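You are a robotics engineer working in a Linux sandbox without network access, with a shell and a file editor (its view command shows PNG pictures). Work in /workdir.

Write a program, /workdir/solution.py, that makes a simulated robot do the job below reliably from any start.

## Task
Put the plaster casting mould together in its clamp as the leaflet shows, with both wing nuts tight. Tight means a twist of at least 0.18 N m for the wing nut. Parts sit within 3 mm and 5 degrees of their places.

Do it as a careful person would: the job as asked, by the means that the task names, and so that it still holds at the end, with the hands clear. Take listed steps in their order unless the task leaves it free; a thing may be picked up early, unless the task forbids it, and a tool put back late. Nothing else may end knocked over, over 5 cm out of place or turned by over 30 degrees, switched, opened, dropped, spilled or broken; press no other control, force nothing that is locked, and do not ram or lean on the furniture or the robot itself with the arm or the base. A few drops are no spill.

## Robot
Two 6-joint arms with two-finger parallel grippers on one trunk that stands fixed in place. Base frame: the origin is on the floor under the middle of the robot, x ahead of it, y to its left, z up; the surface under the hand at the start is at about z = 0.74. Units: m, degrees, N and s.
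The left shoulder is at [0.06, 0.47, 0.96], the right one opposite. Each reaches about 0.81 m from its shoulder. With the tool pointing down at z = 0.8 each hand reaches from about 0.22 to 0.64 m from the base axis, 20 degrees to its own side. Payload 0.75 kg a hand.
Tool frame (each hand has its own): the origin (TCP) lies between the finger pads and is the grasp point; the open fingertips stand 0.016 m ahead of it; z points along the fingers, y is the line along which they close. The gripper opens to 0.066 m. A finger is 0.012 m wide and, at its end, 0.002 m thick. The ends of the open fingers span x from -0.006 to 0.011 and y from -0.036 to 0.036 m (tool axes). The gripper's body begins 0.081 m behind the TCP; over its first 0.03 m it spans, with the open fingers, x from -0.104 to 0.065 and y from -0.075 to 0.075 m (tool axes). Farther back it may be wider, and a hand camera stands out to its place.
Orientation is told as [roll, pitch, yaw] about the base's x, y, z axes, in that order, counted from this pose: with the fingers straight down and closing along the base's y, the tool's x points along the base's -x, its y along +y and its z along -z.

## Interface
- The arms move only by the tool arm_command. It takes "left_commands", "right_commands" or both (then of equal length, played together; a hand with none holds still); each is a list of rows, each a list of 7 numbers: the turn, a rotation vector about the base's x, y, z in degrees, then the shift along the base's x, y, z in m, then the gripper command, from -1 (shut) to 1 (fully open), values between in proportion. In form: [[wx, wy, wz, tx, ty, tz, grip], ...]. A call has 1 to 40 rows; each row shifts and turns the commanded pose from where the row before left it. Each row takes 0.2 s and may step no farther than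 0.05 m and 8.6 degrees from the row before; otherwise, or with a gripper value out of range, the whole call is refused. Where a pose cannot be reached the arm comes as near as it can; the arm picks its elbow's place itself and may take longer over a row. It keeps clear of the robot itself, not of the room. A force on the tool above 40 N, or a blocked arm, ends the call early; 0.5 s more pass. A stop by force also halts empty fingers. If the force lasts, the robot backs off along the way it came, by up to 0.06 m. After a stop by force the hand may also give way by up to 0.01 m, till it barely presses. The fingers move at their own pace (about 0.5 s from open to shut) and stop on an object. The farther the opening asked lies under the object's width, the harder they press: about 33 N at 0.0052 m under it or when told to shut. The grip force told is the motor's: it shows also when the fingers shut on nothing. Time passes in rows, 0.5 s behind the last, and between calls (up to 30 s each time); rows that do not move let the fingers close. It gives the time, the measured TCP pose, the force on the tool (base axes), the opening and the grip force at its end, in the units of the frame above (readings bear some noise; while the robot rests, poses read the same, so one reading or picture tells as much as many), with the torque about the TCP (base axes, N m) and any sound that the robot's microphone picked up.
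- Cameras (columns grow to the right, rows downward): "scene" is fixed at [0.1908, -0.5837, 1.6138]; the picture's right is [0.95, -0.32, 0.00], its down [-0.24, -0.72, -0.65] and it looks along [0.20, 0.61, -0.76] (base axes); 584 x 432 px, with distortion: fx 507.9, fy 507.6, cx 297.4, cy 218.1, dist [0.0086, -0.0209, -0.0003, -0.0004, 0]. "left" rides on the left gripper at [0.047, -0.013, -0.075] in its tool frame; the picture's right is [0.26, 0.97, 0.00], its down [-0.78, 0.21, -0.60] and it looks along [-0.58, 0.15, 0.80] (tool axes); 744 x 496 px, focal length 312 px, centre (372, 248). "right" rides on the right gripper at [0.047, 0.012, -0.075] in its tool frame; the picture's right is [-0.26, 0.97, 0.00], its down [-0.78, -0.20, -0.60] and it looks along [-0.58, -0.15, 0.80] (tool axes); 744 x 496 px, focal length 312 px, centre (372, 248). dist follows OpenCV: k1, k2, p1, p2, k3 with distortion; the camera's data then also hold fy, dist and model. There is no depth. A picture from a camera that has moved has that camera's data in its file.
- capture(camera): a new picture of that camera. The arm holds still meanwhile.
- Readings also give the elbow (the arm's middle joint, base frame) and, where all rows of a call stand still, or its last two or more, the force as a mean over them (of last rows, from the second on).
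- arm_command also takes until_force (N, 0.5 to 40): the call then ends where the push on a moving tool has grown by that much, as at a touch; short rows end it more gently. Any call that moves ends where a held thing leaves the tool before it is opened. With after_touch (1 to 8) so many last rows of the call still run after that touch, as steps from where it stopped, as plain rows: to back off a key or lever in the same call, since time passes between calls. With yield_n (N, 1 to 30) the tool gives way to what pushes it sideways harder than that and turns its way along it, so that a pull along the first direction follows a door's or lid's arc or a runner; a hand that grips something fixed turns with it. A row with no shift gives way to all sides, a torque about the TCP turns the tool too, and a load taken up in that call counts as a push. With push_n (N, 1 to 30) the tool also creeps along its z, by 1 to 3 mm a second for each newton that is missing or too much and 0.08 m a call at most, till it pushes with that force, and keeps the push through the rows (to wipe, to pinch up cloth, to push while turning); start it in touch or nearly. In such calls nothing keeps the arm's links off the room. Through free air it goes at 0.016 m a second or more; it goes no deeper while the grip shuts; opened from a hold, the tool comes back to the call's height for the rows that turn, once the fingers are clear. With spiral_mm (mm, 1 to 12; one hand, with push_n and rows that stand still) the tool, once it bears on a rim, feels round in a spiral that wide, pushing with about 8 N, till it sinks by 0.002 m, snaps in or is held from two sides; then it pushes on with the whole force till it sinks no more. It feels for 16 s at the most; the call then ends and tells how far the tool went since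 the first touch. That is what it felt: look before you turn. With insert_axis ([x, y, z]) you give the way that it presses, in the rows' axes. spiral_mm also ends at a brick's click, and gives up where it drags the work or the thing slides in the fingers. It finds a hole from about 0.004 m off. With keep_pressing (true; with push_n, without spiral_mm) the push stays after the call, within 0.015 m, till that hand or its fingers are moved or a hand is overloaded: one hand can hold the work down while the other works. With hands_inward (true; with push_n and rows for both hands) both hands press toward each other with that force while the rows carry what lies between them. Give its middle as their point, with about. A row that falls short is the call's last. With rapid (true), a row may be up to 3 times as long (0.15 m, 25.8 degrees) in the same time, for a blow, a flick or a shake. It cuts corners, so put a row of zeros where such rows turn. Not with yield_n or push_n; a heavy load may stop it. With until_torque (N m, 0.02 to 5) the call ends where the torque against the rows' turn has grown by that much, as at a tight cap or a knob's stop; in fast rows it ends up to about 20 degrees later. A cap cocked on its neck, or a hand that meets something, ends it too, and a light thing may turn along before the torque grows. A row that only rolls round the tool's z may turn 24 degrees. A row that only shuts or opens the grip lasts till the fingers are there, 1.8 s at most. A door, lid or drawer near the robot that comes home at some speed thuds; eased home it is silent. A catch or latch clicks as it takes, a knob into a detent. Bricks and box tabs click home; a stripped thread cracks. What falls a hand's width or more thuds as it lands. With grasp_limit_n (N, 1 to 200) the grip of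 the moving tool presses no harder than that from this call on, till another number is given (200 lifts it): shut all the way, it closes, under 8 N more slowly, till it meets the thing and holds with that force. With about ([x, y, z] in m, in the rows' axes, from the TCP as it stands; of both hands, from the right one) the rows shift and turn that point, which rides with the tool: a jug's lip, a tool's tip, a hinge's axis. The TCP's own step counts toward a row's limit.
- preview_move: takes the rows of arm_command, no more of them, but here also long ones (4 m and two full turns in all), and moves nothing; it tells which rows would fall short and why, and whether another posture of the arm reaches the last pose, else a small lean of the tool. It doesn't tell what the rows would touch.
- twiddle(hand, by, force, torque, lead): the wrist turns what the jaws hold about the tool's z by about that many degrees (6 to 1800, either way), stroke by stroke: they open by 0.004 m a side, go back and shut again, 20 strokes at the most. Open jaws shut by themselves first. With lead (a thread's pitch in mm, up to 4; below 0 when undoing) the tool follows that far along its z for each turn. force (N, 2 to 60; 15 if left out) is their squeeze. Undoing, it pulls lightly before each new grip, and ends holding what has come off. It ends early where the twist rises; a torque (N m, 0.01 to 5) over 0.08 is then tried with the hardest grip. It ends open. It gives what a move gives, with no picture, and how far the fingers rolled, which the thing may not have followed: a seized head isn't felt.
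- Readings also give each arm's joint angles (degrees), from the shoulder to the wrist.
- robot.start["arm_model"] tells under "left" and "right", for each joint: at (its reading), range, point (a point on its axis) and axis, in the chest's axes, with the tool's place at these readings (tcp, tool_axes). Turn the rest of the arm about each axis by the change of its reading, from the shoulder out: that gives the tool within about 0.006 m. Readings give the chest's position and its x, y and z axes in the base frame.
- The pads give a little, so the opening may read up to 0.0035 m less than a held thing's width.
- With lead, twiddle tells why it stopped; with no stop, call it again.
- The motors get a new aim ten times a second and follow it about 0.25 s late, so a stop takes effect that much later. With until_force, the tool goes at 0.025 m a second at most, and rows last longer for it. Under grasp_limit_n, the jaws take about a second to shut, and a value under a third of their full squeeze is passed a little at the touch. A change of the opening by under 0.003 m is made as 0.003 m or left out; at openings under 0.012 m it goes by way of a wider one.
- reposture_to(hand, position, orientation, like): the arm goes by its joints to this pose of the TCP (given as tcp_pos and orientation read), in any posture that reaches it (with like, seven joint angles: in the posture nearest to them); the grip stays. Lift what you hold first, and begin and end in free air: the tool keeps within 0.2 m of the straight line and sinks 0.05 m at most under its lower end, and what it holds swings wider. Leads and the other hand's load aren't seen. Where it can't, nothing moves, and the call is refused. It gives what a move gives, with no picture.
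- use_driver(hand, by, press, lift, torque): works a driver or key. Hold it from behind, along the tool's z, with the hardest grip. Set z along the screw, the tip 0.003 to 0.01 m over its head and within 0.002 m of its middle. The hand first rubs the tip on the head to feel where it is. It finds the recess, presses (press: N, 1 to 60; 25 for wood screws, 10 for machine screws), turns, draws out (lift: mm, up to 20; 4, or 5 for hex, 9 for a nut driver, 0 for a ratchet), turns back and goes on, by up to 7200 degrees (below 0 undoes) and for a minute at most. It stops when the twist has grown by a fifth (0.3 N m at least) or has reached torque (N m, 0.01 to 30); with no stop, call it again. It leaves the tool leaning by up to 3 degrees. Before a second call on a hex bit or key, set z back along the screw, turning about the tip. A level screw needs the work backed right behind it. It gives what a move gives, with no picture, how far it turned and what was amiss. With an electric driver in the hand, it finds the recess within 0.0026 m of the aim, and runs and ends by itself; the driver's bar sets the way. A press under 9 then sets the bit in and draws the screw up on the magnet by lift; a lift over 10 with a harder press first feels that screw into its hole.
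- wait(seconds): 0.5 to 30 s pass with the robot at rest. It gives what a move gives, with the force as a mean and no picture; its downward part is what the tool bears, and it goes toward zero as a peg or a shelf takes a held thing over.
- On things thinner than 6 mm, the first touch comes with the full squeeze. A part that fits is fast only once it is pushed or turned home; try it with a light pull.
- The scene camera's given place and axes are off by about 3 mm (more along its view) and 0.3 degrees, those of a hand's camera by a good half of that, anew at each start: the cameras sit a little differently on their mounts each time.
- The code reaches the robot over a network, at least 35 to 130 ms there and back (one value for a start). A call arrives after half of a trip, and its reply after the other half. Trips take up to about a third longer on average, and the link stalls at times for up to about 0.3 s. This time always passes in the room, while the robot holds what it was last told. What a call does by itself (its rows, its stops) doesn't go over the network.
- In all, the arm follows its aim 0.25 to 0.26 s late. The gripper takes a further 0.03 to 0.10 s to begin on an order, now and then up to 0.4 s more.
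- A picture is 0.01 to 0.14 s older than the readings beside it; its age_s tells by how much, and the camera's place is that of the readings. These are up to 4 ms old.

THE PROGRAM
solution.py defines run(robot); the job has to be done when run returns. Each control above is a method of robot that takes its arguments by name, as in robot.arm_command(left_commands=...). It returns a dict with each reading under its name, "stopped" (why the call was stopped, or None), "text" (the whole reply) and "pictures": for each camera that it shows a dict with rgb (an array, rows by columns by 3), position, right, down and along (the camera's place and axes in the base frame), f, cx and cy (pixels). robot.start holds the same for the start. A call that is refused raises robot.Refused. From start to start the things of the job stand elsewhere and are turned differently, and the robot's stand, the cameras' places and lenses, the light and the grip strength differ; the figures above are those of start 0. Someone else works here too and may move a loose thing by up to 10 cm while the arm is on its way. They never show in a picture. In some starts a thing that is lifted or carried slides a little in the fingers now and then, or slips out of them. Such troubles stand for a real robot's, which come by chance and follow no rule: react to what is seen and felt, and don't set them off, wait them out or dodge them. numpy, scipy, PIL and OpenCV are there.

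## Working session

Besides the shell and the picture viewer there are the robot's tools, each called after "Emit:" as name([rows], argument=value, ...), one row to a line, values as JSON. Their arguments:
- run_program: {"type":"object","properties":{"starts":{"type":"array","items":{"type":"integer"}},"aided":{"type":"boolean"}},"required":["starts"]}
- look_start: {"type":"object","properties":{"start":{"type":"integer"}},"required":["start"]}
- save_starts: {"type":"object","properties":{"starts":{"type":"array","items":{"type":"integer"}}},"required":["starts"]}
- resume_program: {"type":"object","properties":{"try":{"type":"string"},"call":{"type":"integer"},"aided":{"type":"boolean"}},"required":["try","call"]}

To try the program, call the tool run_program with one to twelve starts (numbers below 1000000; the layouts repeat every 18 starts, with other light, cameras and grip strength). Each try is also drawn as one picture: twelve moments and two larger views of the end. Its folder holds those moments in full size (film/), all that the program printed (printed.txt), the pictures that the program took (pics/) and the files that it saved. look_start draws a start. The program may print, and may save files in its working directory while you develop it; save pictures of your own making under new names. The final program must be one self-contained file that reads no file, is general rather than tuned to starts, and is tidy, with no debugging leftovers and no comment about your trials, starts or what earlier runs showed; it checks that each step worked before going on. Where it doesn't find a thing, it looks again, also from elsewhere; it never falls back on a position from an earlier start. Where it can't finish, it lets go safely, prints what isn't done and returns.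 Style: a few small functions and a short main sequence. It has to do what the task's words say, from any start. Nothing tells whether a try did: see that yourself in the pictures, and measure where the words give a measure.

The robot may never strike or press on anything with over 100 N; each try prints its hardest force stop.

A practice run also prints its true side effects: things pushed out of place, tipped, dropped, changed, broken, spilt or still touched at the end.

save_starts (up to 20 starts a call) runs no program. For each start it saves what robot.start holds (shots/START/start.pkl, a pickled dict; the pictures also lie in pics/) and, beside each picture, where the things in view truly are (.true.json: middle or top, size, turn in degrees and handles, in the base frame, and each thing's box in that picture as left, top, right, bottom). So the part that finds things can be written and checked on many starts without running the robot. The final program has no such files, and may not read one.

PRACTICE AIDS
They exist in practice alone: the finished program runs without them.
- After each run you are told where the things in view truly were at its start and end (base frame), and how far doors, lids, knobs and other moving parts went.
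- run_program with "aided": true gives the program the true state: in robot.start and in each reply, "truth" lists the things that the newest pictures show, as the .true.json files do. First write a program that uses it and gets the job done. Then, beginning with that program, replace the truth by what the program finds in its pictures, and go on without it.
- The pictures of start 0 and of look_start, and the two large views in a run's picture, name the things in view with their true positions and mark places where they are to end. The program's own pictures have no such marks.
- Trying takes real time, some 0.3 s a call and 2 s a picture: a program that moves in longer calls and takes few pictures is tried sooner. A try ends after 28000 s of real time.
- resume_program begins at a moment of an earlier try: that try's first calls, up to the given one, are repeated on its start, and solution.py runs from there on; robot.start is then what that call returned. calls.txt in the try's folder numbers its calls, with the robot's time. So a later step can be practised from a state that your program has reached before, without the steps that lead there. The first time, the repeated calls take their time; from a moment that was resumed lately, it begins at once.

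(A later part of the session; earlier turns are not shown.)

```bash
cd /workdir; cat src/p5_plan.py src/p6_handle.py
```

```text
# ---------------------------------------------------------------- choosing grasps

BACK_OFF, REGRASP, DEAD_END, SHORTLIST = 45, 2.5, 40, 40
Pinch = namedtuple("Pinch", "place direction width opening cost slant lean")
PINCHES = {
    "foot": [Pinch((0, 0, 15), a, 42, 62, 0, 0, 0) for a in range(0, 180, 15)],
    "side": [Pinch((0, 37, z), 0, 15, 36, cost, 40, 20) for z, cost in ((53, 0), (58, 1.5))],
    "collar": [Pinch(carry(turn("z", a), np.array([0, 43, 8.5])), a, 24, 44, 0, 30, 0) for a in range(0, 360, 90)],
    "bar": [Pinch((0, y, 3), 90, 50, 66, (y / 30) ** 2, 16, 0) for y in range(-60, 61, 15)]
    + [Pinch((x, 0, 3), 90, 10, 24, 5, 0, 20) for x in (-20, 20)],
    "nut": [Pinch((0, 0, 7), 0, 38, 58, 0, 20, 15)] + [Pinch((0, 0, 2.5), a, 19, 52, 2, 0, 10) for a in range(60, 121, 5)],
}


class Grasp:
    """The tool tilts about the line of the jaws. To reach far it may also slant or lean; the part then gives way."""

    def __init__(self, pinch, flip, tilt, slant, lean):
        self.width, self.tilt, self.slant, self.lean = pinch.width, tilt, slant, lean
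        self.opening = min(WIDEST, round(pinch.opening + (abs(slant) + abs(lean)) * (pinch.width > 10) / 2))
        x, y, z = pinch.place
        z = max(z, 2.5 + self.opening / 2 * abs(np.sin(np.radians(lean)))) + 5.5 * abs(np.sin(np.radians(tilt)))
        self.at = shift(x, y, z) @ turn("z", pinch.direction + flip)
        self.firm = slant == 0 and abs(lean) <= 5
        self.cost = pinch.cost + (tilt / 30) ** 2 + abs(slant) / 4 + abs(lean) / 3
        self.pose = self.skewed(1)

    def skewed(self, share):
        return (self.at @ turn("z", share * self.slant) @ turn("x", share * self.lean) @ turn("y", self.tilt)
                @ DOWN @ shift(*-TIP))


@lru_cache(None)
def grasps(kind):
    return [Grasp(pinch, *angles) for pinch in PINCHES[kind] for angles in product(
        (0, 180), range(-55, 56, 5), np.unique(np.linspace(-pinch.slant, pinch.slant, 9)), range(-pinch.lean, pinch.lean + 1, 5))]


class Target:
    """Where a part may go, the cost of going there, and how high above it a part that misses would land."""

    def __init__(self, local, cost, step=None, base=None):
        self.local, self.cost, self.step, self.base = local, cost, step, base
        self.rim, self.outward = (step.rim, step.outward) if step else (0, 0)

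    def pose(self, height=0, outward=0):
        return shift(z=height) @ (self.base.pose() if self.base else np.eye(4)) @ self.local @ shift(y=outward)

    def above(self):
        return self.pose(self.rim + 16, 2 * self.outward)


def strain(arm, tools, above):
    """What it costs an arm to work at these tool poses and at those above them; infinite if it can't."""
    q = arm.aim(tools)
    stretch = np.maximum(*(norm(wrist(arm.hand, T), axis=-1) for T in (tools, above)))
    fine = (stretch < REACH - 2) & ((q > LIMITS[0]) & (q < LIMITS[1])).all(-1)
    cost = (np.maximum(0, stretch - 575) / 20) ** 2 + (q[..., 3] / 90) ** 2 + (q[..., 5] / 130) ** 4 + (20 / q[..., 4]) ** 2
    return np.where(fine, cost, np.inf)


def take_costs(arm, poses, grasp):
    return strain(arm, poses @ grasp, shift(z=20) @ poses @ grasp)


def put_costs(arm, targets, tools):
    """For each target and each of these grasps, the cost of putting the part there."""
    poses, above = (np.array(column)[:, None] @ tools for column in zip(*((t.pose(), t.above()) for t in targets)))
    return strain(arm, poses, above) + [[t.cost] for t in targets]


def fits(cell, arm, thing, T, opening):
    """Whether the opened hand has room at T and on its way there."""
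    obstacles = cell.obstacles(but=[thing]) + [TABLE_TOP]
    return all(clearance(*body, *obstacle) > cell.margin for back in (5, BACK_OFF)
               for body in arm.body(T @ shift(z=-back), opening) for obstacle in obstacles)


def can_take(cell, arm, thing, grasp):
    return (clearance(gripper(grasp.opening - 5, arm.hand), grasp.pose, thing.shape, np.eye(4)) > -0.1
            and fits(cell, arm, thing, thing.pose() @ grasp.pose, grasp.opening))


def let_go(width):
    return min(WIDEST, round(width + 12))


def cheapest(table, allowed, count=1):
    """The indices of the lowest finite entries of a table that are allowed."""
    order = np.argsort(table, None)[:min(15 * SHORTLIST, np.isfinite(table).sum())]
    return list(islice((i for i in zip(*np.unravel_index(order, table.shape)) if allowed(*i)), count))


def free_spots(cell, thing, seats):
    """Targets on the table; the best are those from which a part can be taken to a seat with a new grasp."""
    firm = [g for g in grasps(thing.kind) if g.firm]
    table = np.array([put_costs(arm, seats, np.array([g.pose for g in firm])) + [g.cost for g in firm] for arm in cell.arms])
    endings = cheapest(table, lambda a, s, g: fits(
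        cell, cell.arms[a], thing, seats[s].pose() @ firm[g].pose, let_go(firm[g].width)), SHORTLIST)
    poses = np.array([shift(x, y) @ turn("z", yaw) @ shift(*-thing.shape.centre[:2]) for x in range(320, 620, 55)
                      for y in range(-400, 401, 50) for yaw in range(0, SYMMETRY[thing.kind], 30)])
    onward = np.min([np.full(len(poses), DEAD_END)] + [
        table[a, s, g] + take_costs(cell.arms[a], poses, firm[g].pose) for a, s, g in endings], 0)
    obstacles = cell.obstacles(but=[thing])
    return [Target(T, REGRASP + cost) for T, cost in zip(poses, onward)
            if carry(T, thing.shape.sole)[:, 0].min() > 280
            and all(clearance(thing.shape, T, *obstacle) >= 30 for obstacle in obstacles)]


def best_target(cell, arm, thing, tool, width, targets):
    """The cheapest target for a part in this grasp, with its cost."""
    table = put_costs(arm, targets, tool[None])[:, 0] if targets else np.zeros(0)
    for (t,) in cheapest(table, lambda t: fits(cell, arm, thing, targets[t].pose() @ tool, let_go(width))):
        return table[t], targets[t]
    return np.inf, None


Move = namedtuple("Move", "cost thing arm grasp targets", defaults=(np.inf, None, None, None, None))


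def access(cell, thing):
    """The least cost of taking a part at all."""
    options = grasps(thing.kind)
    table = np.array([take_costs(arm, thing.pose(), np.array([g.pose for g in options])) + [g.cost for g in options]
                      for arm in cell.arms])
    return min([np.inf] + [table[i] for i in cheapest(table, lambda a, g: can_take(cell, cell.arms[a], thing, options[g]))])


def best_move(cell, thing, targets):
    """The cheapest way to take a part to one of the targets."""
    best, seating = Move(), any(t.step for t in targets)
    usable = [g for g in grasps(thing.kind) if g.firm or not seating]
    tools = np.array([g.pose for g in usable])
    for arm in cell.arms if targets else ():
        taking = take_costs(arm, thing.pose(), tools) + [g.cost for g in usable]
        least = taking + (put_costs(arm, targets, tools).min(0) if seating else min(t.cost for t in targets))
        for (g,) in cheapest(least, lambda g: can_take(cell, arm, thing, usable[g]), SHORTLIST):
            if least[g] < best.cost:
                cost = taking[g] + best_target(cell, arm, thing, tools[g], usable[g].width, targets)[0]
                best = Move(cost, thing, arm, usable[g], targets) if cost < best.cost else best
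    return best


def plan(cell, things, seats):
    """The best next move of one of the things: to a seat, or to a spot where it can be grasped better."""
    for cell.margin in (5, 3, 1):
        moves = [best_move(cell, thing, seats) for thing in things]
        if min(move.cost for move in moves) > REGRASP + 2:
            moves += [best_move(cell, thing, free_spots(cell, thing, seats)) for thing in things]
        best = min(moves, key=lambda move: move.cost)
        if best.cost < DEAD_END:
            return best
    raise Trouble(f"the {things[0].kind} is out of reach")


# ---------------------------------------------------------------- picking and placing

COLLAR_Z = FOOT_FLOOR + SIDE_HEIGHT - RECESS
BAR_Z = BOARD_TOP + COLLAR_Z + COLLAR_HEIGHT
THREAD_Z = ROD_TOP - 7.2
Step = namedtuple("Step", "name kind pose rim outward leans", defaults=(0, (0,)))
STEPS = [
    Step("foot", "foot", shift(z=BOARD_TOP), RECESS),
    Step("back side", "side", shift(z=FOOT_FLOOR) @ turn("z", -90), RECESS, 5, leans=range(0, 16, 3)),
    Step("left side", "side", shift(z=FOOT_FLOOR), RECESS, 5),
    Step("right side", "side", shift(z=FOOT_FLOOR) @ turn("z", 180), RECESS, 5),
    Step("front side", "side", shift(z=FOOT_FLOOR) @ turn("z", 90), RECESS, 6),
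    Step("collar", "collar", shift(z=COLLAR_Z), RECESS),
    Step("bar", "bar", shift(z=BAR_Z), ROD_TOP - BAR_Z),
    Step("left wing nut", "nut", shift(0, ROD_Y, THREAD_Z), ROD_TOP - THREAD_Z),
    Step("right wing nut", "nut", shift(0, -ROD_Y, THREAD_Z), ROD_TOP - THREAD_Z),
]
MOULD = Shape(square(56, 56, BOARD_TOP, BAR_Z, PLASTER), box(-25, 25, -103, 103, BAR_Z, BAR_Z + BAR_HEIGHT), step=5)
FINGERTIPS = TIP + [[0, 10, 0], [0, -10, 0]]


def seats(cell, step):
    """The poses in which a part may go into its place. The sides and the collar go by the foot."""
    base = cell.foot if step.kind in ("side", "collar") else cell.clamp
    heel = shift(*SHAPES[step.kind].sole[0])
    return [Target(step.pose @ turn("z", yaw) @ heel @ turn("x", lean) @ inv(heel), lean / 2, step, base)
            for yaw in range(0, 360, 15 if step.kind == "nut" else SYMMETRY[step.kind]) for lean in step.leans]


def seated(cell, step):
    """The part that is in a step's place, if any."""
    return next((thing for thing in cell.parts if thing.seat is step), None)


def next_step(cell, thing):
    return next(step for step in STEPS if step.kind == thing.kind and not seated(cell, step))


def upright(T):
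    """The nearest pose that stands on the table."""
    return shift(*T[:2, 3]) @ turn("z", bearing([T[0, 0] + T[1, 1], T[1, 0] - T[0, 1]]))


def offsets(thing, pose):
    """How far the corners of a part's sole lie from where they would be at a pose."""
    return carry(thing.pose(), thing.shape.sole) - carry(pose, thing.shape.sole)


def holding(cell, arm, watched=False, poses=()):
    """See how the part lies in the hand; gives False, and counts it as lost, if it is gone."""
    thing = arm.load
    if arm.width < 4:
        arm.load, thing.lost = None, True
        thing.put(upright(thing.pose()), flat(20, 20))
        return False
    fingertips = inv(thing.local()) @ shift(*TIP)
    thing.drift(SLIP / 2, fingertips)
    for eye in [arm] + [cell.other(arm)] * watched:
        view = cell.look(eye)
    if poses:
        measure_from(view, thing, [thing.local(), *poses], loose(3, 4))
    elif thing.score is not None and thing.score < TRUSTED:
        thing.drift(4 * SLIP, fingertips)
        thing.score = measure(view, thing)
    return True


def pick(cell, move):
    """Take a part and lift it; gives whether the hand holds it."""
    arm, thing, grasp = move.arm, move.thing, move.grasp
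    cell.park(but=arm)
    arm.opening, planned = grasp.opening, thing.pose()
    cell.travel(arm, arm.within_reach(planned @ grasp.pose @ shift(z=-BACK_OFF)))
    for back, tolerance in ((22, 2.5), (0, 1.5)):
        cell.look(arm)
        if thing.lost or norm(offsets(thing, planned), axis=1).max() > 15:
            return False
        arm.settle(arm.within_reach(thing.pose() @ grasp.pose @ shift(z=-back)), FINGERTIPS, tolerance)
    arm.grip(0)
    arm.load, thing.seat = thing.put(inv(arm.tool.pose()) @ thing.pose(), loose(2, 2), arm.tool), None
    arm.slide(arm.within_reach(shift(z=25) @ arm.tool.pose()))
    return holding(cell, arm, poses=[] if grasp.firm else [inv(grasp.skewed(share)) for share in (0.5, 0)])


def insert(cell, arm, target):
    """Bring the held part down into its place; gives False if it is lost on the way.

    A side lands on the foot's rim and is drawn in against the boss, which centres it.
    """
    thing, rim, outward = arm.load, target.rim, target.outward

    def tool(height, outward=0):
        return target.pose(height, outward) @ inv(thing.local())

    def height():
        return offsets(thing, target.pose())[:, 2].mean()

    for attempt in range(8):
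        for lift, tolerance in ((9, 2.5), (5, 1.1 if target.step and not outward else 2)):
            if not holding(cell, arm, bool(target.step)):
                return False
            arm.settle(tool(rim + lift, outward), carry(thing.local(), thing.shape.sole), tolerance)
        arm.slide(tool(rim - 1, outward), tool(rim - 2, -outward / 2), tool(rim - 5, -outward / 2))
        if not target.step:
            return True
        if not holding(cell, arm, bool(target.step)):
            return False
        if height() > rim - 2.5:
            arm.slide(shift(z=-3) @ tool(height()))
            if not holding(cell, arm, bool(target.step)):
                return False
        if height() > rim - 2.5 and thing.kind in ("bar", "nut"):
            arm.send(arm.rows(arm.command, 1) * 2, push_n=5, spiral_mm=4, insert_axis=[0, 0, -1])
            if not holding(cell, arm, bool(target.step)):
                return False
        if height() < rim - 2.5:
            arm.slide(tool(-5))
            if not holding(cell, arm, bool(target.step)):
                return False
            if height() < 3:
                return True
        arm.slide(shift(z=rim + 16 - height()) @ arm.tool.pose())
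        arm.synchronise()
    raise Trouble(f"the {thing.kind} does not go into its place")


def place(cell, arm, target):
    """Put the held part down at a target, draw back and see where it is."""
    thing, step = arm.load, target.step
    down, above = (T @ inv(thing.local()) for T in (target.pose(), target.above()))
    cell.travel(arm, arm.within_reach(above))
    if step:
        cell.watch(arm, thing, target.pose(), [down, above, down @ shift(z=-BACK_OFF)])
    if not insert(cell, arm, target):
        return
    arm.grip(let_go(arm.width))
    arm.load, held = None, thing.pose()
    if step:
        thing.put(step.pose, PLAY[thing.kind], target.base).seat = step
    else:
        thing.put(upright(held), flat(2, 2))
    arm.slide(arm.within_reach(arm.tool.pose() @ shift(z=-BACK_OFF)))
    cell.look(arm)
    if step:
        cell.look(cell.other(arm))


def set_down(cell):
    """Put whatever is held on a free spot of the table."""
    for arm in cell.arms:
        if arm.load:
            spots = free_spots(cell, arm.load, seats(cell, next_step(cell, arm.load)))
            target = best_target(cell, arm, arm.load, inv(arm.load.local()), arm.width, spots)[1]
            if target is None:
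                raise Trouble(f"there is no place to put the {arm.load.kind}")
            place(cell, arm, target)


def carry_out(cell, move):
    """Pick a part and put it at the best target for the way that it then lies in the hand, or else on the table."""
    arm, thing = move.arm, move.thing
    try:
        if pick(cell, move):
            target = best_target(cell, arm, thing, inv(thing.local()), arm.width, move.targets)[1]
            if target:
                place(cell, arm, target)
    except Trouble as trouble:
        print(f"Trying again, since {trouble}.")
    set_down(cell)


def fetch_early(cell):
    """Bring out the parts that the finished mould would hem in."""
    for thing in (thing for thing in cell.parts if not thing.lost and thing is not cell.foot):
        cell.margin = 5
        now, cell.reserved = access(cell, thing), [(MOULD, cell.clamp.pose())]
        later, cell.reserved = access(cell, thing), []
        if later > now + 2 * REGRASP:
            move = best_move(cell, thing, free_spots(cell, thing, seats(cell, next_step(cell, thing))))
            if move.cost < DEAD_END:
                carry_out(cell, move)


def assemble(cell, step):
    """Do one step of the leaflet."""
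    for _ in range(10):
        if seated(cell, step):
            return
        parts = [thing for thing in cell.things if thing.kind == step.kind and not thing.seat]
        if all(thing.lost for thing in parts):
            cell.find(parts)
        if all(thing.lost for thing in parts):
            raise Trouble(f"the {step.kind} was not found")
        carry_out(cell, plan(cell, [thing for thing in parts if not thing.lost], seats(cell, step)))
    raise Trouble(f"the {step.name} could not be put in place")
```

```bash
cd /workdir; cat src/p7_nuts.py src/p8_main.py; cd dev; for f in tail.py full.py lib.py ed.py log.py show.py relook.py t7.py; do echo "#### $f"; cat $f; done
```

```text
# ---------------------------------------------------------------- the wing nuts

PITCH, PUSHING, PASSING = 1.25, 22, 52
PIVOT = np.array([[0, 0, TIP[2]]])
LAST_ROLL, BACKLASH = 165, 35
NEARLY_DOWN, SNUG, TIGHT = 1.5, 0.3, 0.55


class Spanner:
    """Turns a wing nut by pushing on its wings with both fingertips, which works with a tilted hand too."""

    def __init__(self, cell, nut):
        self.cell, self.nut = cell, nut
        for self.tilt, self.arm in product(range(4, 50, 3), cell.arms):
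            if np.isfinite(strain(self.arm, self.pose(), self.pose(raised=True))):
                break
        else:
            raise Trouble(f"the {nut.seat.name} is out of reach")
        cell.park(but=self.arm)
        self.arm.opening = PASSING
        cell.travel(self.arm, self.pose(raised=True))
        cell.look(self.arm)

    def pose(self, roll=0, raised=False):
        point = self.nut.pose()[:3, 3] + [0, 0, 6 + self.tilt / 12 + raised * (20 + 0.4 * self.tilt)]
        return (shift(*point) @ turn("z", bearing(point - SHOULDER[self.arm.hand])) @ turn("y", -self.tilt) @ DOWN
                @ turn("z", roll) @ shift(*-PIVOT[0]))

    def roll(self):
        return SIGNS[self.arm.hand][5] * self.arm.linkage.q[5]

    def roll_to(self, roll, **options):
        goal = np.r_[self.arm.command[:5], SIGNS[self.arm.hand][5] * roll]
        self.arm.send(self.arm.rows(goal, 1), **options)

    def torque(self):
        return -self.arm.tool.pose()[:3, 2] @ self.arm.reply[self.arm.hand + "_torque"]

    def gap(self):
        """How high the nut stands above the bar."""
        return self.nut.local()[2, 3] - BAR_Z - BAR_HEIGHT

    def engage(self):
        """Set the fingertips between the wings; gives the roll at which they will meet them."""
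        wings = bearing(inv(self.pose())[:3, :3] @ self.nut.pose()[:3, 1]) - 90
        first = (wings + 90 + LAST_ROLL - 5) % 180 - LAST_ROLL + 5
        self.roll_to(first)
        self.arm.settle(self.pose(first), PIVOT, 1.3)
        self.arm.grip(PUSHING)
        return first + BACKLASH

    def release(self, met):
        """Rise clear of the wings and see where the nut has got to."""
        turned = max(0, self.roll() - met)
        self.nut.put(self.nut.local() @ turn("z", -turned) @ shift(z=-PITCH * turned / 360), PLAY["nut"], self.cell.clamp)
        self.arm.opening = PASSING
        self.arm.slide(self.pose(self.roll() - 8, raised=True))
        self.arm.synchronise()
        self.cell.look(self.arm)

    def run_down(self):
        """Spin the nut down till it almost touches the bar; any further, it would tip the bar."""
        for _ in range(24):
            if self.gap() < NEARLY_DOWN + 0.15:
                return
            met = self.engage()
            self.roll_to(min(LAST_ROLL, met + 360 * (self.gap() - NEARLY_DOWN) / PITCH), until_torque=SNUG)
            self.release(met)
        raise Trouble(f"the {self.nut.seat.name} does not run down its thread")

    def tighten(self, torque):
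        """Turn in small steps till the nut holds out against a torque."""
        for _ in range(10):
            met, held = self.engage(), False
            for roll in np.arange(met - 5, LAST_ROLL, 10):
                self.roll_to(roll, until_torque=2 * TIGHT)
                held = self.torque() > torque or "torque" in (self.arm.reply["stopped"] or "")
                if held:
                    break
            self.release(met)
            if held and self.gap() < NEARLY_DOWN:
                return
        raise Trouble(f"the {self.nut.seat.name} does not get tight")


def fasten(cell):
    """Run both nuts down, then tighten them in turn, so that the bar stays level."""
    left, right = (seated(cell, step) for step in STEPS[-2:])
    for nut in (left, right):
        Spanner(cell, nut).run_down()
    for nut, torque in ((right, SNUG), (left, TIGHT), (right, TIGHT), (left, TIGHT)):
        Spanner(cell, nut).tighten(torque)


# ---------------------------------------------------------------- the job

def withdraw(cell):
    """Put down whatever is held and take both hands out of the way."""
    for action in (set_down, Cell.park):
        try:
            action(cell)
        except Trouble as trouble:
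            print(f"While withdrawing, {trouble}.")


def run(robot):
    cell = Cell(robot)
    try:
        cell.survey()
        fetch_early(cell)
        for step in STEPS:
            assemble(cell, step)
        fasten(cell)
        print("The mould is together and both wing nuts are tight.")
    except Trouble as trouble:
        missing = [step.name for step in STEPS if not seated(cell, step)]
        print(f"Stopped: {trouble}. Not done: {', '.join(missing + ['tightening'])}.")
    withdraw(cell)
#### tail.py

# ======== development only
import pickle, time, os, sys, traceback
np.set_printoptions(linewidth=200, suppress=True, precision=1)
DBG = dict(n=0, calls=0, cell=None, t0=time.time(), truth=None)
def frames_of(c): return c.things + [f for a in c.arms for f in (a.linkage, a.tool, a.fingers, a.camera)] + [c.scene]
def snapshot(c):
    F = frames_of(c); ix = lambda f: None if f is None else F.index(f)
    enc = lambda v: ('frame', ix(v)) if isinstance(v, Frame) else ('step', v.name) if isinstance(v, Step) else v
    keep = lambda o, skip: {k: enc(v) for k, v in vars(o).items() if k not in skip}
    return dict(mean=c.belief.mean.copy(), cov=c.belief.cov.copy(), frames=[keep(f, ('belief', 'shape')) for f in F],
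                arms=[keep(a, ('robot', 'reply', 'view')) for a in c.arms])
def restore(c, s):
    F = frames_of(c); dec = lambda v: F[v[1]] if isinstance(v, tuple) and len(v) == 2 and isinstance(v[0], str) and v[0] == 'frame' else next(x for x in STEPS if v[1].startswith(x.name)) if isinstance(v, tuple) and len(v) == 2 and isinstance(v[0], str) and v[0] == 'step' else v
    c.belief.mean, c.belief.cov = s['mean'].copy(), s['cov'].copy()
    for o, d in list(zip(F, s['frames'])) + list(zip(c.arms, s['arms'])): vars(o).update({k: dec(v) for k, v in d.items()})
    for a in c.arms: a.fingers.shape = fingers(round(a.width, 1))
def say(*a): print('[%d %.0fs]' % (DBG['calls'], DBG.get('time', 0)), *a, flush=True)
def mark(name):
    pickle.dump(snapshot(DBG['cell']), open('mark_%d.pkl' % DBG['calls'], 'wb')); say('MARK', name)
class Spy:
    def __init__(s, r): s.r, s.start, s.Refused = r, r.start, getattr(r, 'Refused', Exception)
    def __getattr__(s, name):
        def call(**k):
            DBG['calls'] += 1; out = getattr(s.r, name)(**k)
            if 'time_s' in out: DBG['time'] = out['time_s']
            if out.get('truth'): DBG['truth'] = out['truth']
            if name == 'capture': DBG['pic'] = out['pictures'][k['camera']]
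            else:
                if out.get('stopped'): say('STOPPED', out['stopped'])
                for l in out['text'].split('\n'):
                    if any(w in l.lower() for w in ('sound', 'short', 'heard')): say('TEXT', l[:200])
            return out
        return call
_look = Cell.look
def look_dbg(self, arm=None, seek=()):
    before = snapshot(self); t = time.process_time()
    pre = arm and arm.camera.pose()
    view = _look(self, arm, seek); DBG['n'] += 1
    pickle.dump(dict(pic=DBG['pic'], before=before, after=snapshot(self), hand=arm and arm.hand, seek=list(seek), truth=DBG['truth']), open('look_%03d.pkl' % DBG['n'], 'wb'))
    say('look', DBG['n'], arm.hand if arm else 'scene', ' '.join('%s%s' % (t.kind[:2], '?' if t.lost else '') + ('%.0f' % (t.score * 100) if t.score is not None else '') for t in self.things if t.score is not None or t.lost),
        '' if not arm else 'jump %s' % untwist(inv(pre) @ arm.camera.pose()), '%.1fs' % (time.process_time() - t))
    return view
Cell.look = look_dbg
def start_cell(robot, resume=None, calls=0):
    robot = Spy(robot); DBG['calls'] = calls
    if resume: robot.start = pickle.load(open('/workdir/shots/0/start.pkl', 'rb'))
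    c = DBG['cell'] = Cell(robot)
    if resume:
        restore(c, pickle.load(open(resume, 'rb')))
        for a in c.arms: a.reply = robot.r.start
    return c
def trace(owner, name, show):
    f = owner[name] if isinstance(owner, dict) else getattr(owner, name)
    def g(*a, **k):
        c0 = DBG['calls']; t = time.process_time(); out = f(*a, **k)
        try: msg = show(out, DBG['calls'] - c0, time.process_time() - t, *a, **k)
        except Exception as e: msg = 'trace error %r' % e
        if msg: say(msg)
        return out
    if isinstance(owner, dict): owner[name] = g
    else: setattr(owner, name, g)
def gdesc(g): return 't%d s%d l%d w%d' % (g.tilt, g.slant, g.lean, g.width)
G_ = globals()
trace(G_, 'plan', lambda m, n, t, *a: 'PLAN %s at %s %s %s cost %.1f %s margin %d %.1fs' % (m.thing.kind, m.thing.middle(), m.arm.hand, gdesc(m.grasp), m.cost, 'seat' if m.targets[0].step else 'SPOT', a[0].margin, t))
trace(G_, 'pick', lambda ok, n, t, c, m: 'PICK %s w %.1f' % (ok, m.arm.width) + (' in hand %s score %s' % (untwist(m.thing.local() @ m.grasp.pose), m.thing.score) if ok else ''))
trace(Arm, 'settle', lambda o, n, t, a, goal, pts, tol: '  settle %d calls miss %s max %.1f q %s' % (n, (a.miss(goal, pts) / LEVEL).mean(0), norm(a.miss(goal, pts), axis=1).max(), a.linkage.q.round()))
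def held(ok, n, t, c, a, watched=False, poses=()):
    if not ok: return 'NOT HOLDING w %.1f' % a.width
    th = a.load; T = DBG.get('target'); tr = [np.array(x['centre']) * 1000 - [0, 0, 740] - th.middle() for x in DBG['truth'] or [] if th.kind in x['name']]
    return '  held w %.1f sc %s %s' % (a.width, th.score, untwist(th.local() @ DOWN)) + (' off %s rot %s' % (offsets(th, T.pose()).mean(0), untwist(th.pose() @ inv(T.pose()))[3:]) if T else '') + (' err %s' % -min(tr, key=norm) if tr else '')
trace(G_, 'holding', held)
def truth_of(*names): return [(round(x['centre'][2] * 1000 - 740), x['yaw'], x['tilt']) for x in DBG['truth'] or [] if any(n in x['name'] for n in names)]
trace(Spanner, '__init__', lambda o, n, t, s, c, nut: 'SPANNER %s %s tilt %d gap %.2f' % (nut.seat.name, s.arm.hand, s.tilt, s.gap()))
trace(Spanner, 'release', lambda o, n, t, s, met: 'REL met %.0f gap %.2f yaw %.0f %s' % (met, s.gap(), bearing(s.nut.local()[:, 0]) % 180, truth_of('nut', 'bar')))
trace(Spanner, 'roll_to', lambda o, n, t, s, *a, **k: s.arm.width < 40 and 'roll %.0f T %.2f w %.1f lag %s' % (s.roll(), s.torque(), s.arm.width, (s.arm.command - s.arm.linkage.q).round(1)))
_place = place
def place(cell, arm, target):
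    DBG['target'] = target; th = arm.load; say('PLACE', th.kind, target.step.name if target.step else 'spot', untwist(target.local), 'cost %.1f' % target.cost); _place(cell, arm, target)
    say('PLACED', th.kind, 'off', untwist(inv(target.pose()) @ th.pose()), 'score', th.score); mark('placed'); DBG['target'] = None
#### full.py
_run = run
trace(Cell, '__init__', lambda o, n, t, c, r: DBG.update(cell=c))
trace(Cell, 'survey', lambda o, n, t, c: mark('surveyed'))
trace(Spanner, 'run_down', lambda o, n, t, s: mark('down'))
def run(robot):
    try: _run(Spy(robot))
    except Exception: print(traceback.format_exc())
    mark('end'); say('real %.0f cpu %.0f' % (time.time() - DBG['t0'], time.process_time()))
#### lib.py
import sys,os,glob,pickle,json,time
os.environ.setdefault('OMP_NUM_THREADS','1'); os.environ.setdefault('OPENBLAS_NUM_THREADS','1')
for f in sorted(glob.glob('/workdir/src/p*.py')): exec(compile(open(f).read(),f,'exec'))
np.set_printoptions(linewidth=200,suppress=True,precision=2)
sys.path.insert(0,'/workdir')
from mont import mont
def draw(view,z=1,things=None):
    im=cv2.resize(np.ascontiguousarray(view.rgb[:,:,::-1]).astype(np.uint8),None,fx=z,fy=z,interpolation=cv2.INTER_CUBIC)
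    for t in things or view.known():
        o=Outline(view,t,2000); off,sure=o.match(1.5)
        for p,a,b in zip(o.pixels,off,sure): cv2.circle(im,tuple(((p+.5)*z-.5).round().astype(int)),1 if z>1 else 0,(255,0,0) if abs(a)<1.5 and b>.15 else (0,0,255),-1)
    return im
def truths(s):
    out={}
    for f in sorted(glob.glob(f'/workdir/shots/{s}/pics/*.true.json')):
        for x in json.load(open(f))['things']: out[(x['name'],tuple(x['centre']))]=x
    return [(x['name'].split()[-1],x['centre'][0]*1000,x['centre'][1]*1000,x['yaw']) for x in out.values()]
exec(compile(open('/workdir/dev/tail.py').read(),'tail.py','exec'))
if not os.environ.get("LOUD"): say=lambda *a:0
def rundir(r):
    r=str(r).split('.'); return glob.glob('/workdir/runs/%03d_start%s'%(int(r[0]),r[1] if len(r)>1 else '*'))[0]
class Replay:
    def __init__(s): s.start=pickle.load(open('/workdir/shots/0/start.pkl','rb')); s.pic=None
    def capture(s,camera): return {'pictures':{camera:s.pic}}
def load(r,n,when='after'):
    d=pickle.load(open(rundir(r)+'/look_%03d.pkl'%n,'rb')); R=Replay(); R.pic=d['pic']; c=Cell(R); restore(c,d[when])
    arm={a.hand:a for a in c.arms}.get(d['hand'])
    v=View(d['pic'],arm.camera if arm else c.scene,c.things+([a.fingers for a in c.arms] if arm else []))
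    return c,arm,v,d
#### ed.py
def sub(p,*pairs):
    p='/workdir/'+p; s=open(p).read()
    for a,b in pairs:
        assert s.count(a)==1,(p,a,s.count(a)); s=s.replace(a,b)
    open(p,'w').write(s)
def cut(p,a,b,new):
    p='/workdir/'+p; s=open(p).read(); i=s.index(a); j=s.index(b,i) if b else len(s); open(p,'w').write(s[:i]+new+s[j:])
#### log.py
import sys,glob,re
r=sys.argv[1].split('.'); f=glob.glob('/workdir/runs/%03d_start%s'%(int(r[0]),r[1] if len(r)>1 else '*'))[0]+'/printed.txt'; buf=''
for l in open(f):
    l=l.rstrip(); m=re.match(r'\[(\d+) (\d+)s\] +(.*)',l)
    if not m: print(l); continue
    t=m[3]
    if t.startswith('look'):
        t=re.sub(r' (jump.*| [\d.]+s)$','',t); t=t if len(sys.argv)>2 or 'scene' in t else re.sub(r' [a-z][a-z](100|[7-9]\d)','',t); t=re.sub(r' le\d+','',t).replace('look ','#').replace(' right',' R').replace(' left',' L'); buf+=t+' '
    elif t.startswith('settle'): buf+='(s%s %s) '%(t.split()[1],re.search(r'max (\S+)',t)[1])
    elif t.startswith('roll'): buf+='<%s:%s> '%(t.split()[1],t.split()[3])
    elif t.startswith('MARK'): print(m[1],t); 
    else:
        t=re.sub(r'held w \S+ sc \S+ \[.*?\]','',t); t=re.sub(r'\s+',' ',t).replace('[ ','['); t=re.sub(r'stopped in row \d+ |; the commanded pose.*|\(the readings.*?\)','',t); print(m[1],buf+t); buf=''
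print(buf)
#### show.py
from lib import *
# show.py run n,n,n [cols] [zoom x0 y0 x1 y1] [raw]
a=sys.argv[1:]; raw='raw' in a; a=[x for x in a if x!='raw']; ims=[]
for n in a[1].split(','):
    r,n=n.split(':') if ':' in n else (a[0],n)
    c,arm,v,d=load(r,int(n)); z=int(a[3]) if len(a)>3 else 1
    im=cv2.resize(np.ascontiguousarray(v.rgb[:,:,::-1]).astype(np.uint8),None,fx=z,fy=z,interpolation=cv2.INTER_CUBIC) if raw else draw(v,z)
    im=cv2.copyMakeBorder(im,0,496*z-im.shape[0],0,744*z-im.shape[1],0)
    if len(a)>4: x0,y0,x1,y1=[int(k)*z for k in a[4:8]]; im=im[y0:y1,x0:x1].copy()
    cv2.putText(im,'%s:%s'%(r,n),(5,im.shape[0]-8),0,0.7,(255,0,255),2); ims.append(im)
mont(ims,int(a[2]) if len(a)>2 else 2)
#### relook.py
import os; os.environ['LOUD']='1'
from lib import *
os.chdir('/tmp')
r=sys.argv[1]
for n in sys.argv[2].split(','):
    c,arm,v,d=load(r,int(n),'before'); DBG['pic']=d['pic']; DBG['n']=int(n)-1; c.look(arm,d['seek'])
#### t7.py
from lib import *
import os
OFF={'side':180,'bar':90,'nut':90}
if not os.path.exists('/tmp/fixed.pkl'):
    out={}
    for s in range(18):
        st=pickle.load(open(f'/workdir/shots/{s}/start.pkl','rb')); pic=st['pictures']['scene']; B=Belief()
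        cam=Frame(B).put(camera_pose(pic),loose(3,.3)); things=[Thing(B,k) for k in ('clamp','leaflet')]; v=View(pic,cam,things)
        for t in things: search(v,[t])
        out[s]=[None if t.anchor is None else t.pose() for t in things]
    pickle.dump(out,open('/tmp/fixed.pkl','wb'))
FIX=pickle.load(open('/tmp/fixed.pkl','rb'))
def virtual(s):
    c=Cell(Replay())
    for t,T in zip(c.things,FIX[s]):
        if T is not None: t.put(T,FIRM); t.lost=False
    for k,x,y,a in truths(s):
        t=next(t for t in c.things if t.kind==k and t.lost); t.put(shift(x,y)@turn('z',a+OFF.get(k,0))@shift(*-t.shape.centre[:2]),FIRM); t.lost=False
    return c
FIX[15][0]=shift(535,100); FIX[1][0]=shift(580,50)
def desc(g): return 't%d'%abs(g.tilt)+('/s%d'%g.slant if g.slant else '')+('/l%d'%g.lean if g.lean else '')+('/hub' if g.width in (19,10) else '')+('/hi' if g.at[2,3]>57.9 and g.cost-(g.tilt/30)**2-abs(g.slant)/4-abs(g.lean)/3>1 else '')
if __name__=='__main__':
  say=lambda *a:0
  for s in map(int,sys.argv[1:]):
    c=virtual(s); C=c.clamp.pose(); out=[]; t0=time.time()
    def carry_out(c,m):
        end=best_target(c,m.arm,m.thing,m.grasp.pose,m.grasp.width,m.targets)[1]; out.append('EARLY %s %s %.0f %s'%(m.thing.kind,m.arm.hand[0],m.cost,desc(m.grasp))); m.thing.put(end.pose(),FIRM)
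    import lib; lib.carry_out=carry_out; fetch_early(c)
    for step in STEPS:
        for k in range(3):
            cand=[t for t in c.things if t.kind==step.kind and not t.seat]; places=seats(c,step)
            try: m=plan(c,cand,places)
            except Trouble: t=cand[0]; out.append(t.kind.upper()+'-FAIL'+str(t.middle().round())); t.put(step.pose,FIRM,places[0].base).seat=step; break
            t=m.thing; end=best_target(c,m.arm,t,m.grasp.pose,m.grasp.width,m.targets)[1]
            out.append('%s%s %s %.0f %s'%(t.kind[0],'' if end.step else '*',m.arm.hand[0],m.cost,desc(m.grasp))+(' L%d'%(2*end.cost) if end.step and end.cost else '')+(' M%d'%c.margin if c.margin<5 else ''))
            if end.step: t.put(step.pose,FIRM,end.base).seat=step; break
            t.put(end.pose(),FIRM)
    print(s,C[:2,3].round(),' | '.join(out),'%.0fs'%(time.time()-t0),flush=True)
```

```bash
cd /workdir/dev; python log.py 23.9 | cut -c1-330
```

```text
26 MARK surveyed
26 #1 scene cl82 fo93 co? ba92 si91 si85 si? si? nu83 nu? #2 L co? si? si? #3 L co? si? si? #4 L co? si? si? #5 R si? si? #6 R fo64 si? si? #7 R si? si? #8 scene cl84 fo93 co67 ba92 si91 si85 si? si? nu82 nu59 #9 R si? si? #10 R si? si? #11 R si61 PLAN foot at [340. 44.4 14.5] right t-5 s0 l0 w42 cost 0.2 seat margin 5 0.4s
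36 #12 R co68 (s1 2.5) #13 R cl69 co68 (s3 1.7) #14 R co67  err [-0.9 1.1 0. ]
36 PICK True w 41.0 in hand [0.5 0.3 -1.3 0.7 -0.4 -0.5] score 0.8334256
36 PLACE foot foot [0. 0. 18. 0. 0. 0.] cost 0.0
NO CLEAR WAY right [np.float64(2.5330919160636682), np.float64(7.099999999996832)] [14, 22, 19, 16, 13, 10, 8, 8, 8, 8, 8, 8, 8, 8, 8, 8, 8, 8, 8, 8, 8, 8, 8, 3, 6, 9, 12, -1, 2]
40 #15 R #16 L cl68 fo53  off [4.7 -0.5 30.1] rot [0.6 -0.4 -0.4] err [1.8 0.1 0.6]
44 (s2 1.9) #17 R #18 L cl57 fo24  off [-2.1 1.2 14.1] rot [-0.1 -0.1 0.3] err [1.1 -0.1 0.6]
50 (s3 1.1) #19 R #20 L cl68  off [-0.6 -0.5 2.2] rot [-0.2 -0.6 -0.2] err [1.6 -0.8 -0.3]
53 #21 R #22 L  off [0. 0.2 0.1] rot [-0.2 -0.3 0. ] err [1.2 -0.1 0.6]
57 #23 R #24 L PLACED foot off [0.1 0.3 0. 0. -0. 0.2] score 0.9726783
57 MARK placed
57 PLAN side at [584.3 -178.9 35. ] right t-15 s0 l0 w15 cost 0.6 seat margin 5 0.6s
66 #25 R cl37 (s1 1.4) #26 R cl34 (s1 1.1) #27 R cl42  err [0.4 -1.4 1.3]
66 PICK True w 16.3 in hand [0.2 -0.3 -2.9 0.7 -0. -0.1] score 0.8788724
66 PLACE side back side [0. 0. 14. 0. 0. -90.] cost 0.0
70 #28 R #29 L nu69  off [7.9 1.1 25.8] rot [0.3 -0.1 -0.4] err [1. -0.3 -0.2]
75 (s3 0.9) #30 R #31 L  off [2.1 -0.6 14. ] rot [0.2 1. -0. ] err [0.9 -0.9 1. ]
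79 (s1 1.0) #32 R #33 L  off [-1.3 0.1 0.5] rot [-0.2 -0.4 0.1] err [0.2 -0.1 0.5]
82 #34 R #35 L  off [-1.3 0.1 0.5] rot [-0.1 -0.4 0.1] err [0.2 0. 0.5]
86 #36 R #37 L PLACED side off [0.1 -0.7 -0. -0. 0. 0.4] score 0.9868421
86 MARK placed
86 PLAN side at [353.1 -140.6 35. ] right t10 s0 l0 w15 cost 1.4 seat margin 5 0.7s
95 #38 R (s1 1.6) #39 R fo47 si68 (s1 1.4) #40 R nu?0  err [0.3 -0.3 -0.4]
95 PICK True w 15.7 in hand [0. -0.3 1.7 0.7 -0.2 0.9] score 0.8773285
95 PLACE side left side [0. 0. 14. 0. 0. 0.] cost 0.0
NO CLEAR WAY right [np.float64(2.3191601548038747), np.float64(4.480106767146859)] [8, 22, 19, 17, 14, 11, 9, 8, 8, 8, 8, 8, 8, 8, 8, 8, 8, 8, 8, 8, 8, 8, 8, 8, 8, 8, 8, 8, 8, 8, 8, 8, 8, 8, 8, 8, 8, 11, 11, 11, -4, -1, 2]
NO CLEAR WAY left [28, np.float64(28.0)] [8, 8, 8, 8, 8, 8, 8, 8, 8, 8, 8, 8, 4, -3, -4, -5, 4, 8, 8]
100 #41 R fo53 co?29 nu? #42 L co? nu?  off [-1.6 8.4 21.6] rot [0.2 0. -0.1] err [0.5 -0.7 0.6]
104 (s2 1.6) #43 R fo41 co?16 nu? #44 L cl68 co? si63 nu?  off [-1.9 2.1 12.5] rot [0.1 0.3 -0.2] err [0.1 -1.3 -0.5]
110 (s3 1.7) #45 R fo40 co? si63 nu? #46 L cl69 co? nu?  off [-2. 3. 5.9] rot [1.3 -0.1 0.5] err [0.8 -1. -0.1]
113 #47 R fo61 co? nu? #48 L cl63 co? si68 nu?  off [0.1 -1.3 0.1] rot [0.2 -0.1 -0. ] err [0.4 -0.8 0.1]
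116 #49 R fo63 co? nu? #50 L co? si58 nu?  off [0.1 -0.6 0.4] rot [0.1 -0.2 -0.2] err [0.5 -0.4 0.4]
120 #51 R co? nu? #52 L co? si65 nu? PLACED side off [-0.2 -0.7 0. 0. -0. -0.1] score 0.65384614
120 MARK placed
120 PLAN side at [418.8 -395.3 35. ] right t5 s0 l0 w15 cost 0.2 seat margin 5 0.3s
NO CLEAR WAY left [np.float64(27.034959564699648), 28] [8, 5, 0, -9, -9, 4, 8, 8, 8, 8, 8, 8, 8, 8, 8, 8, 8, 8]
130 #53 R co? (s1 1.6) #54 R co? (s1 1.2) #55 R co?  err [-0.7 0.3 0.9]
130 PICK True w 16.1 in hand [0.1 -0.4 -0.7 0.1 -0.3 0.2] score 0.9260046
130 PLACE side right side [0. 0. 14. 0. 0. 180.] cost 0.0
NO CLEAR WAY right [np.float64(13.5411645955813), np.float64(4.456825745784856)] [-2, 7, 7, 8, 8, 8, 8, 8, 8, 8, 8, 8, 8, 8, 8, 8, 8, 8, 8, 8, 8, 8, 8, 8, 11, 10, 11, -4, -1, 2]
134 #56 R fo55 co? #57 L cl67 fo57 co? si51 nu55  off [2.1 -11.6 21.9] rot [-0.6 -0.1 -0.5] err [0.5 0.1 -0.1]
137 (s1 1.9) #58 R fo42 co? #59 L cl68 fo62 co? si56 nu62  off [1.3 -6. 15.7] rot [-0.2 -0. 0.2] err [0.6 -0.3 -0.3]
141 (s1 0.7) #60 R fo41 co? #61 L fo63 co? si64  off [-0.3 -1.1 -0. ] rot [-0.2 0. -0. ] err [0. -0.3 -0. ]
144 #62 R fo41 co? #63 L fo66 co? si60  off [0.1 -0.9 0. ] rot [-0.1 -0.1 -0.1] err [0.3 -0.1 0. ]
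148 #64 R fo40 co? #65 L fo66 co? si59 nu68 PLACED side off [0. 0.7 0. 0. 0. -0.2] score 0.78268117
148 MARK placed
148 PLAN side at [393.7 -332. 35. ] right t10 s0 l0 w15 cost 1.2 seat margin 5 0.1s
158 #66 R cl62 co? (s2 0.8) #67 R co? (s1 1.3) #68 R cl34 co?  err [-1.3 -0. -0.1]
158 PICK True w 15.9 in hand [0.1 -0.3 0.9 0.8 0.1 0.9] score 0.88790953
158 PLACE side front side [0. 0. 14. 0. 0. 90.] cost 0.0
NO CLEAR WAY right [np.float64(20.586978223825028), np.float64(5.920637850550344)] [8, 8, 8, 8, 8, 8, 8, 8, 8, 8, 8, 8, 8, 8, 8, 8, 8, 8, 8, 8, 8, 8, 8, 8, 8, 8, 8, 8, 8, 8, 10, 13, 9, -4, -1, 2]
162 #69 R fo12 co? si26 si66 #70 L co? nu63  off [-10.3 -1.2 21.7] rot [-0.5 -0.2 -0.3] err [0.9 -1.4 -0.3]
166 (s2 0.4) #71 R cl41 fo13 co? #72 L co?  off [-7.4 0.9 14.8] rot [0. 0.3 -0. ] err [-1. 1.3 -0.2]
171 (s2 1.0) #73 R fo1 co? #74 L co?  off [-0.5 -1.9 3.3] rot [-0.1 1. 0.1] err [-0.1 0.5 0.3]
174 #75 R fo1 co? #76 L co?  off [1.7 -0.5 0.3] rot [0.1 0.1 -0.2] err [-0.1 -0. 0.3]
178 #77 R co? si61 #78 L co? PLACED side off [-0.3 -0.3 0. -0. -0. -0.2] score 0.8404719
178 MARK placed
181 #79 scene cl77 fo72 co67 ba93 si85 si100 si89 si96 nu85 nu61 PLAN collar at [369.4 211.1 11. ] left t40 s0 l0 w24 cost 2.9 seat margin 5 0.1s
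183 #80 L co?46 PICK False w 43.9
185 #81 scene cl74 fo73 co66 ba93 si85 si100 si88 si97 nu84 nu63 PLAN collar at [369.5 211. 11. ] left t40 s0 l0 w24 cost 2.9 seat margin 5 0.1s
193 #82 L co63 (s1 1.7) #83 L co63 (s1 0.7) #84 L co69  err [2.3 -1.4 1. ]
193 PICK True w 24.1 in hand [-2.6 -0.9 1.4 -1.3 1.2 -6.1] score 0.6862551
193 PLACE collar collar [0. 0. 78. 0. 0. 180.] cost 0.0
198 #85 L #86 R si56  off [-0.6 6.3 20.6] rot [1. 0.4 -0.4] err [0.1 0.2 0.6]
201 (s1 1.6) #87 L #88 R  off [0.4 2.1 13.5] rot [0.4 -0. 0. ] err [1.1 1. 0.5]
208 (s4 1.0) #89 L co64 #90 R  off [1.6 -1.5 10.2] rot [-0.5 -0.5 0.1] err [0.3 0.6 0.2]
211 #91 L #92 R  off [-0.4 0.9 4.6] rot [-0. 0.2 0.1] err [0.4 0.7 -0.4]
214 #93 L #94 R  off [-1.2 2.5 12.3] rot [0.5 0.6 -0.2] err [0.7 1.2 0.3]
217 (s1 1.4) #95 L #96 R si45  off [1.4 0.2 18.8] rot [0. 0. 0.2] err [1.3 1. -0.2]
223 (s3 1.2) #97 L co64 #98 R  off [0.2 2.2 0.3] rot [0.8 0.1 -0.2] err [1.3 0.6 0.3]
226 #99 L co69 #100 R  off [1.8 -1.8 1. ] rot [-0.4 -0. 0.5] err [0.2 -1.4 1. ]
230 #101 L fo4 #102 R PLACED collar off [-2.1 0.4 0. -0. -0. -179.9] score 0.9620795
230 MARK placed
230 PLAN bar at [628.1 233.7 6. ] left t-20 s0 l0 w50 cost 4.8 SPOT margin 5 0.9s
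242 #103 L (s2 1.5) #104 L (s3 1.4) #105 L ba69  err [2.5 -3.8 0.5]
242 PICK True w 49.4 in hand [0.1 0.1 -2.5 0.8 0.3 -0.2] score 0.692677
Stopped: there is no place to put the bar. Not done: bar, left wing nut, right wing nut, tightening.
While withdrawing, there is no place to put the bar.
243 MARK end
243 real 614 cpu 118
```

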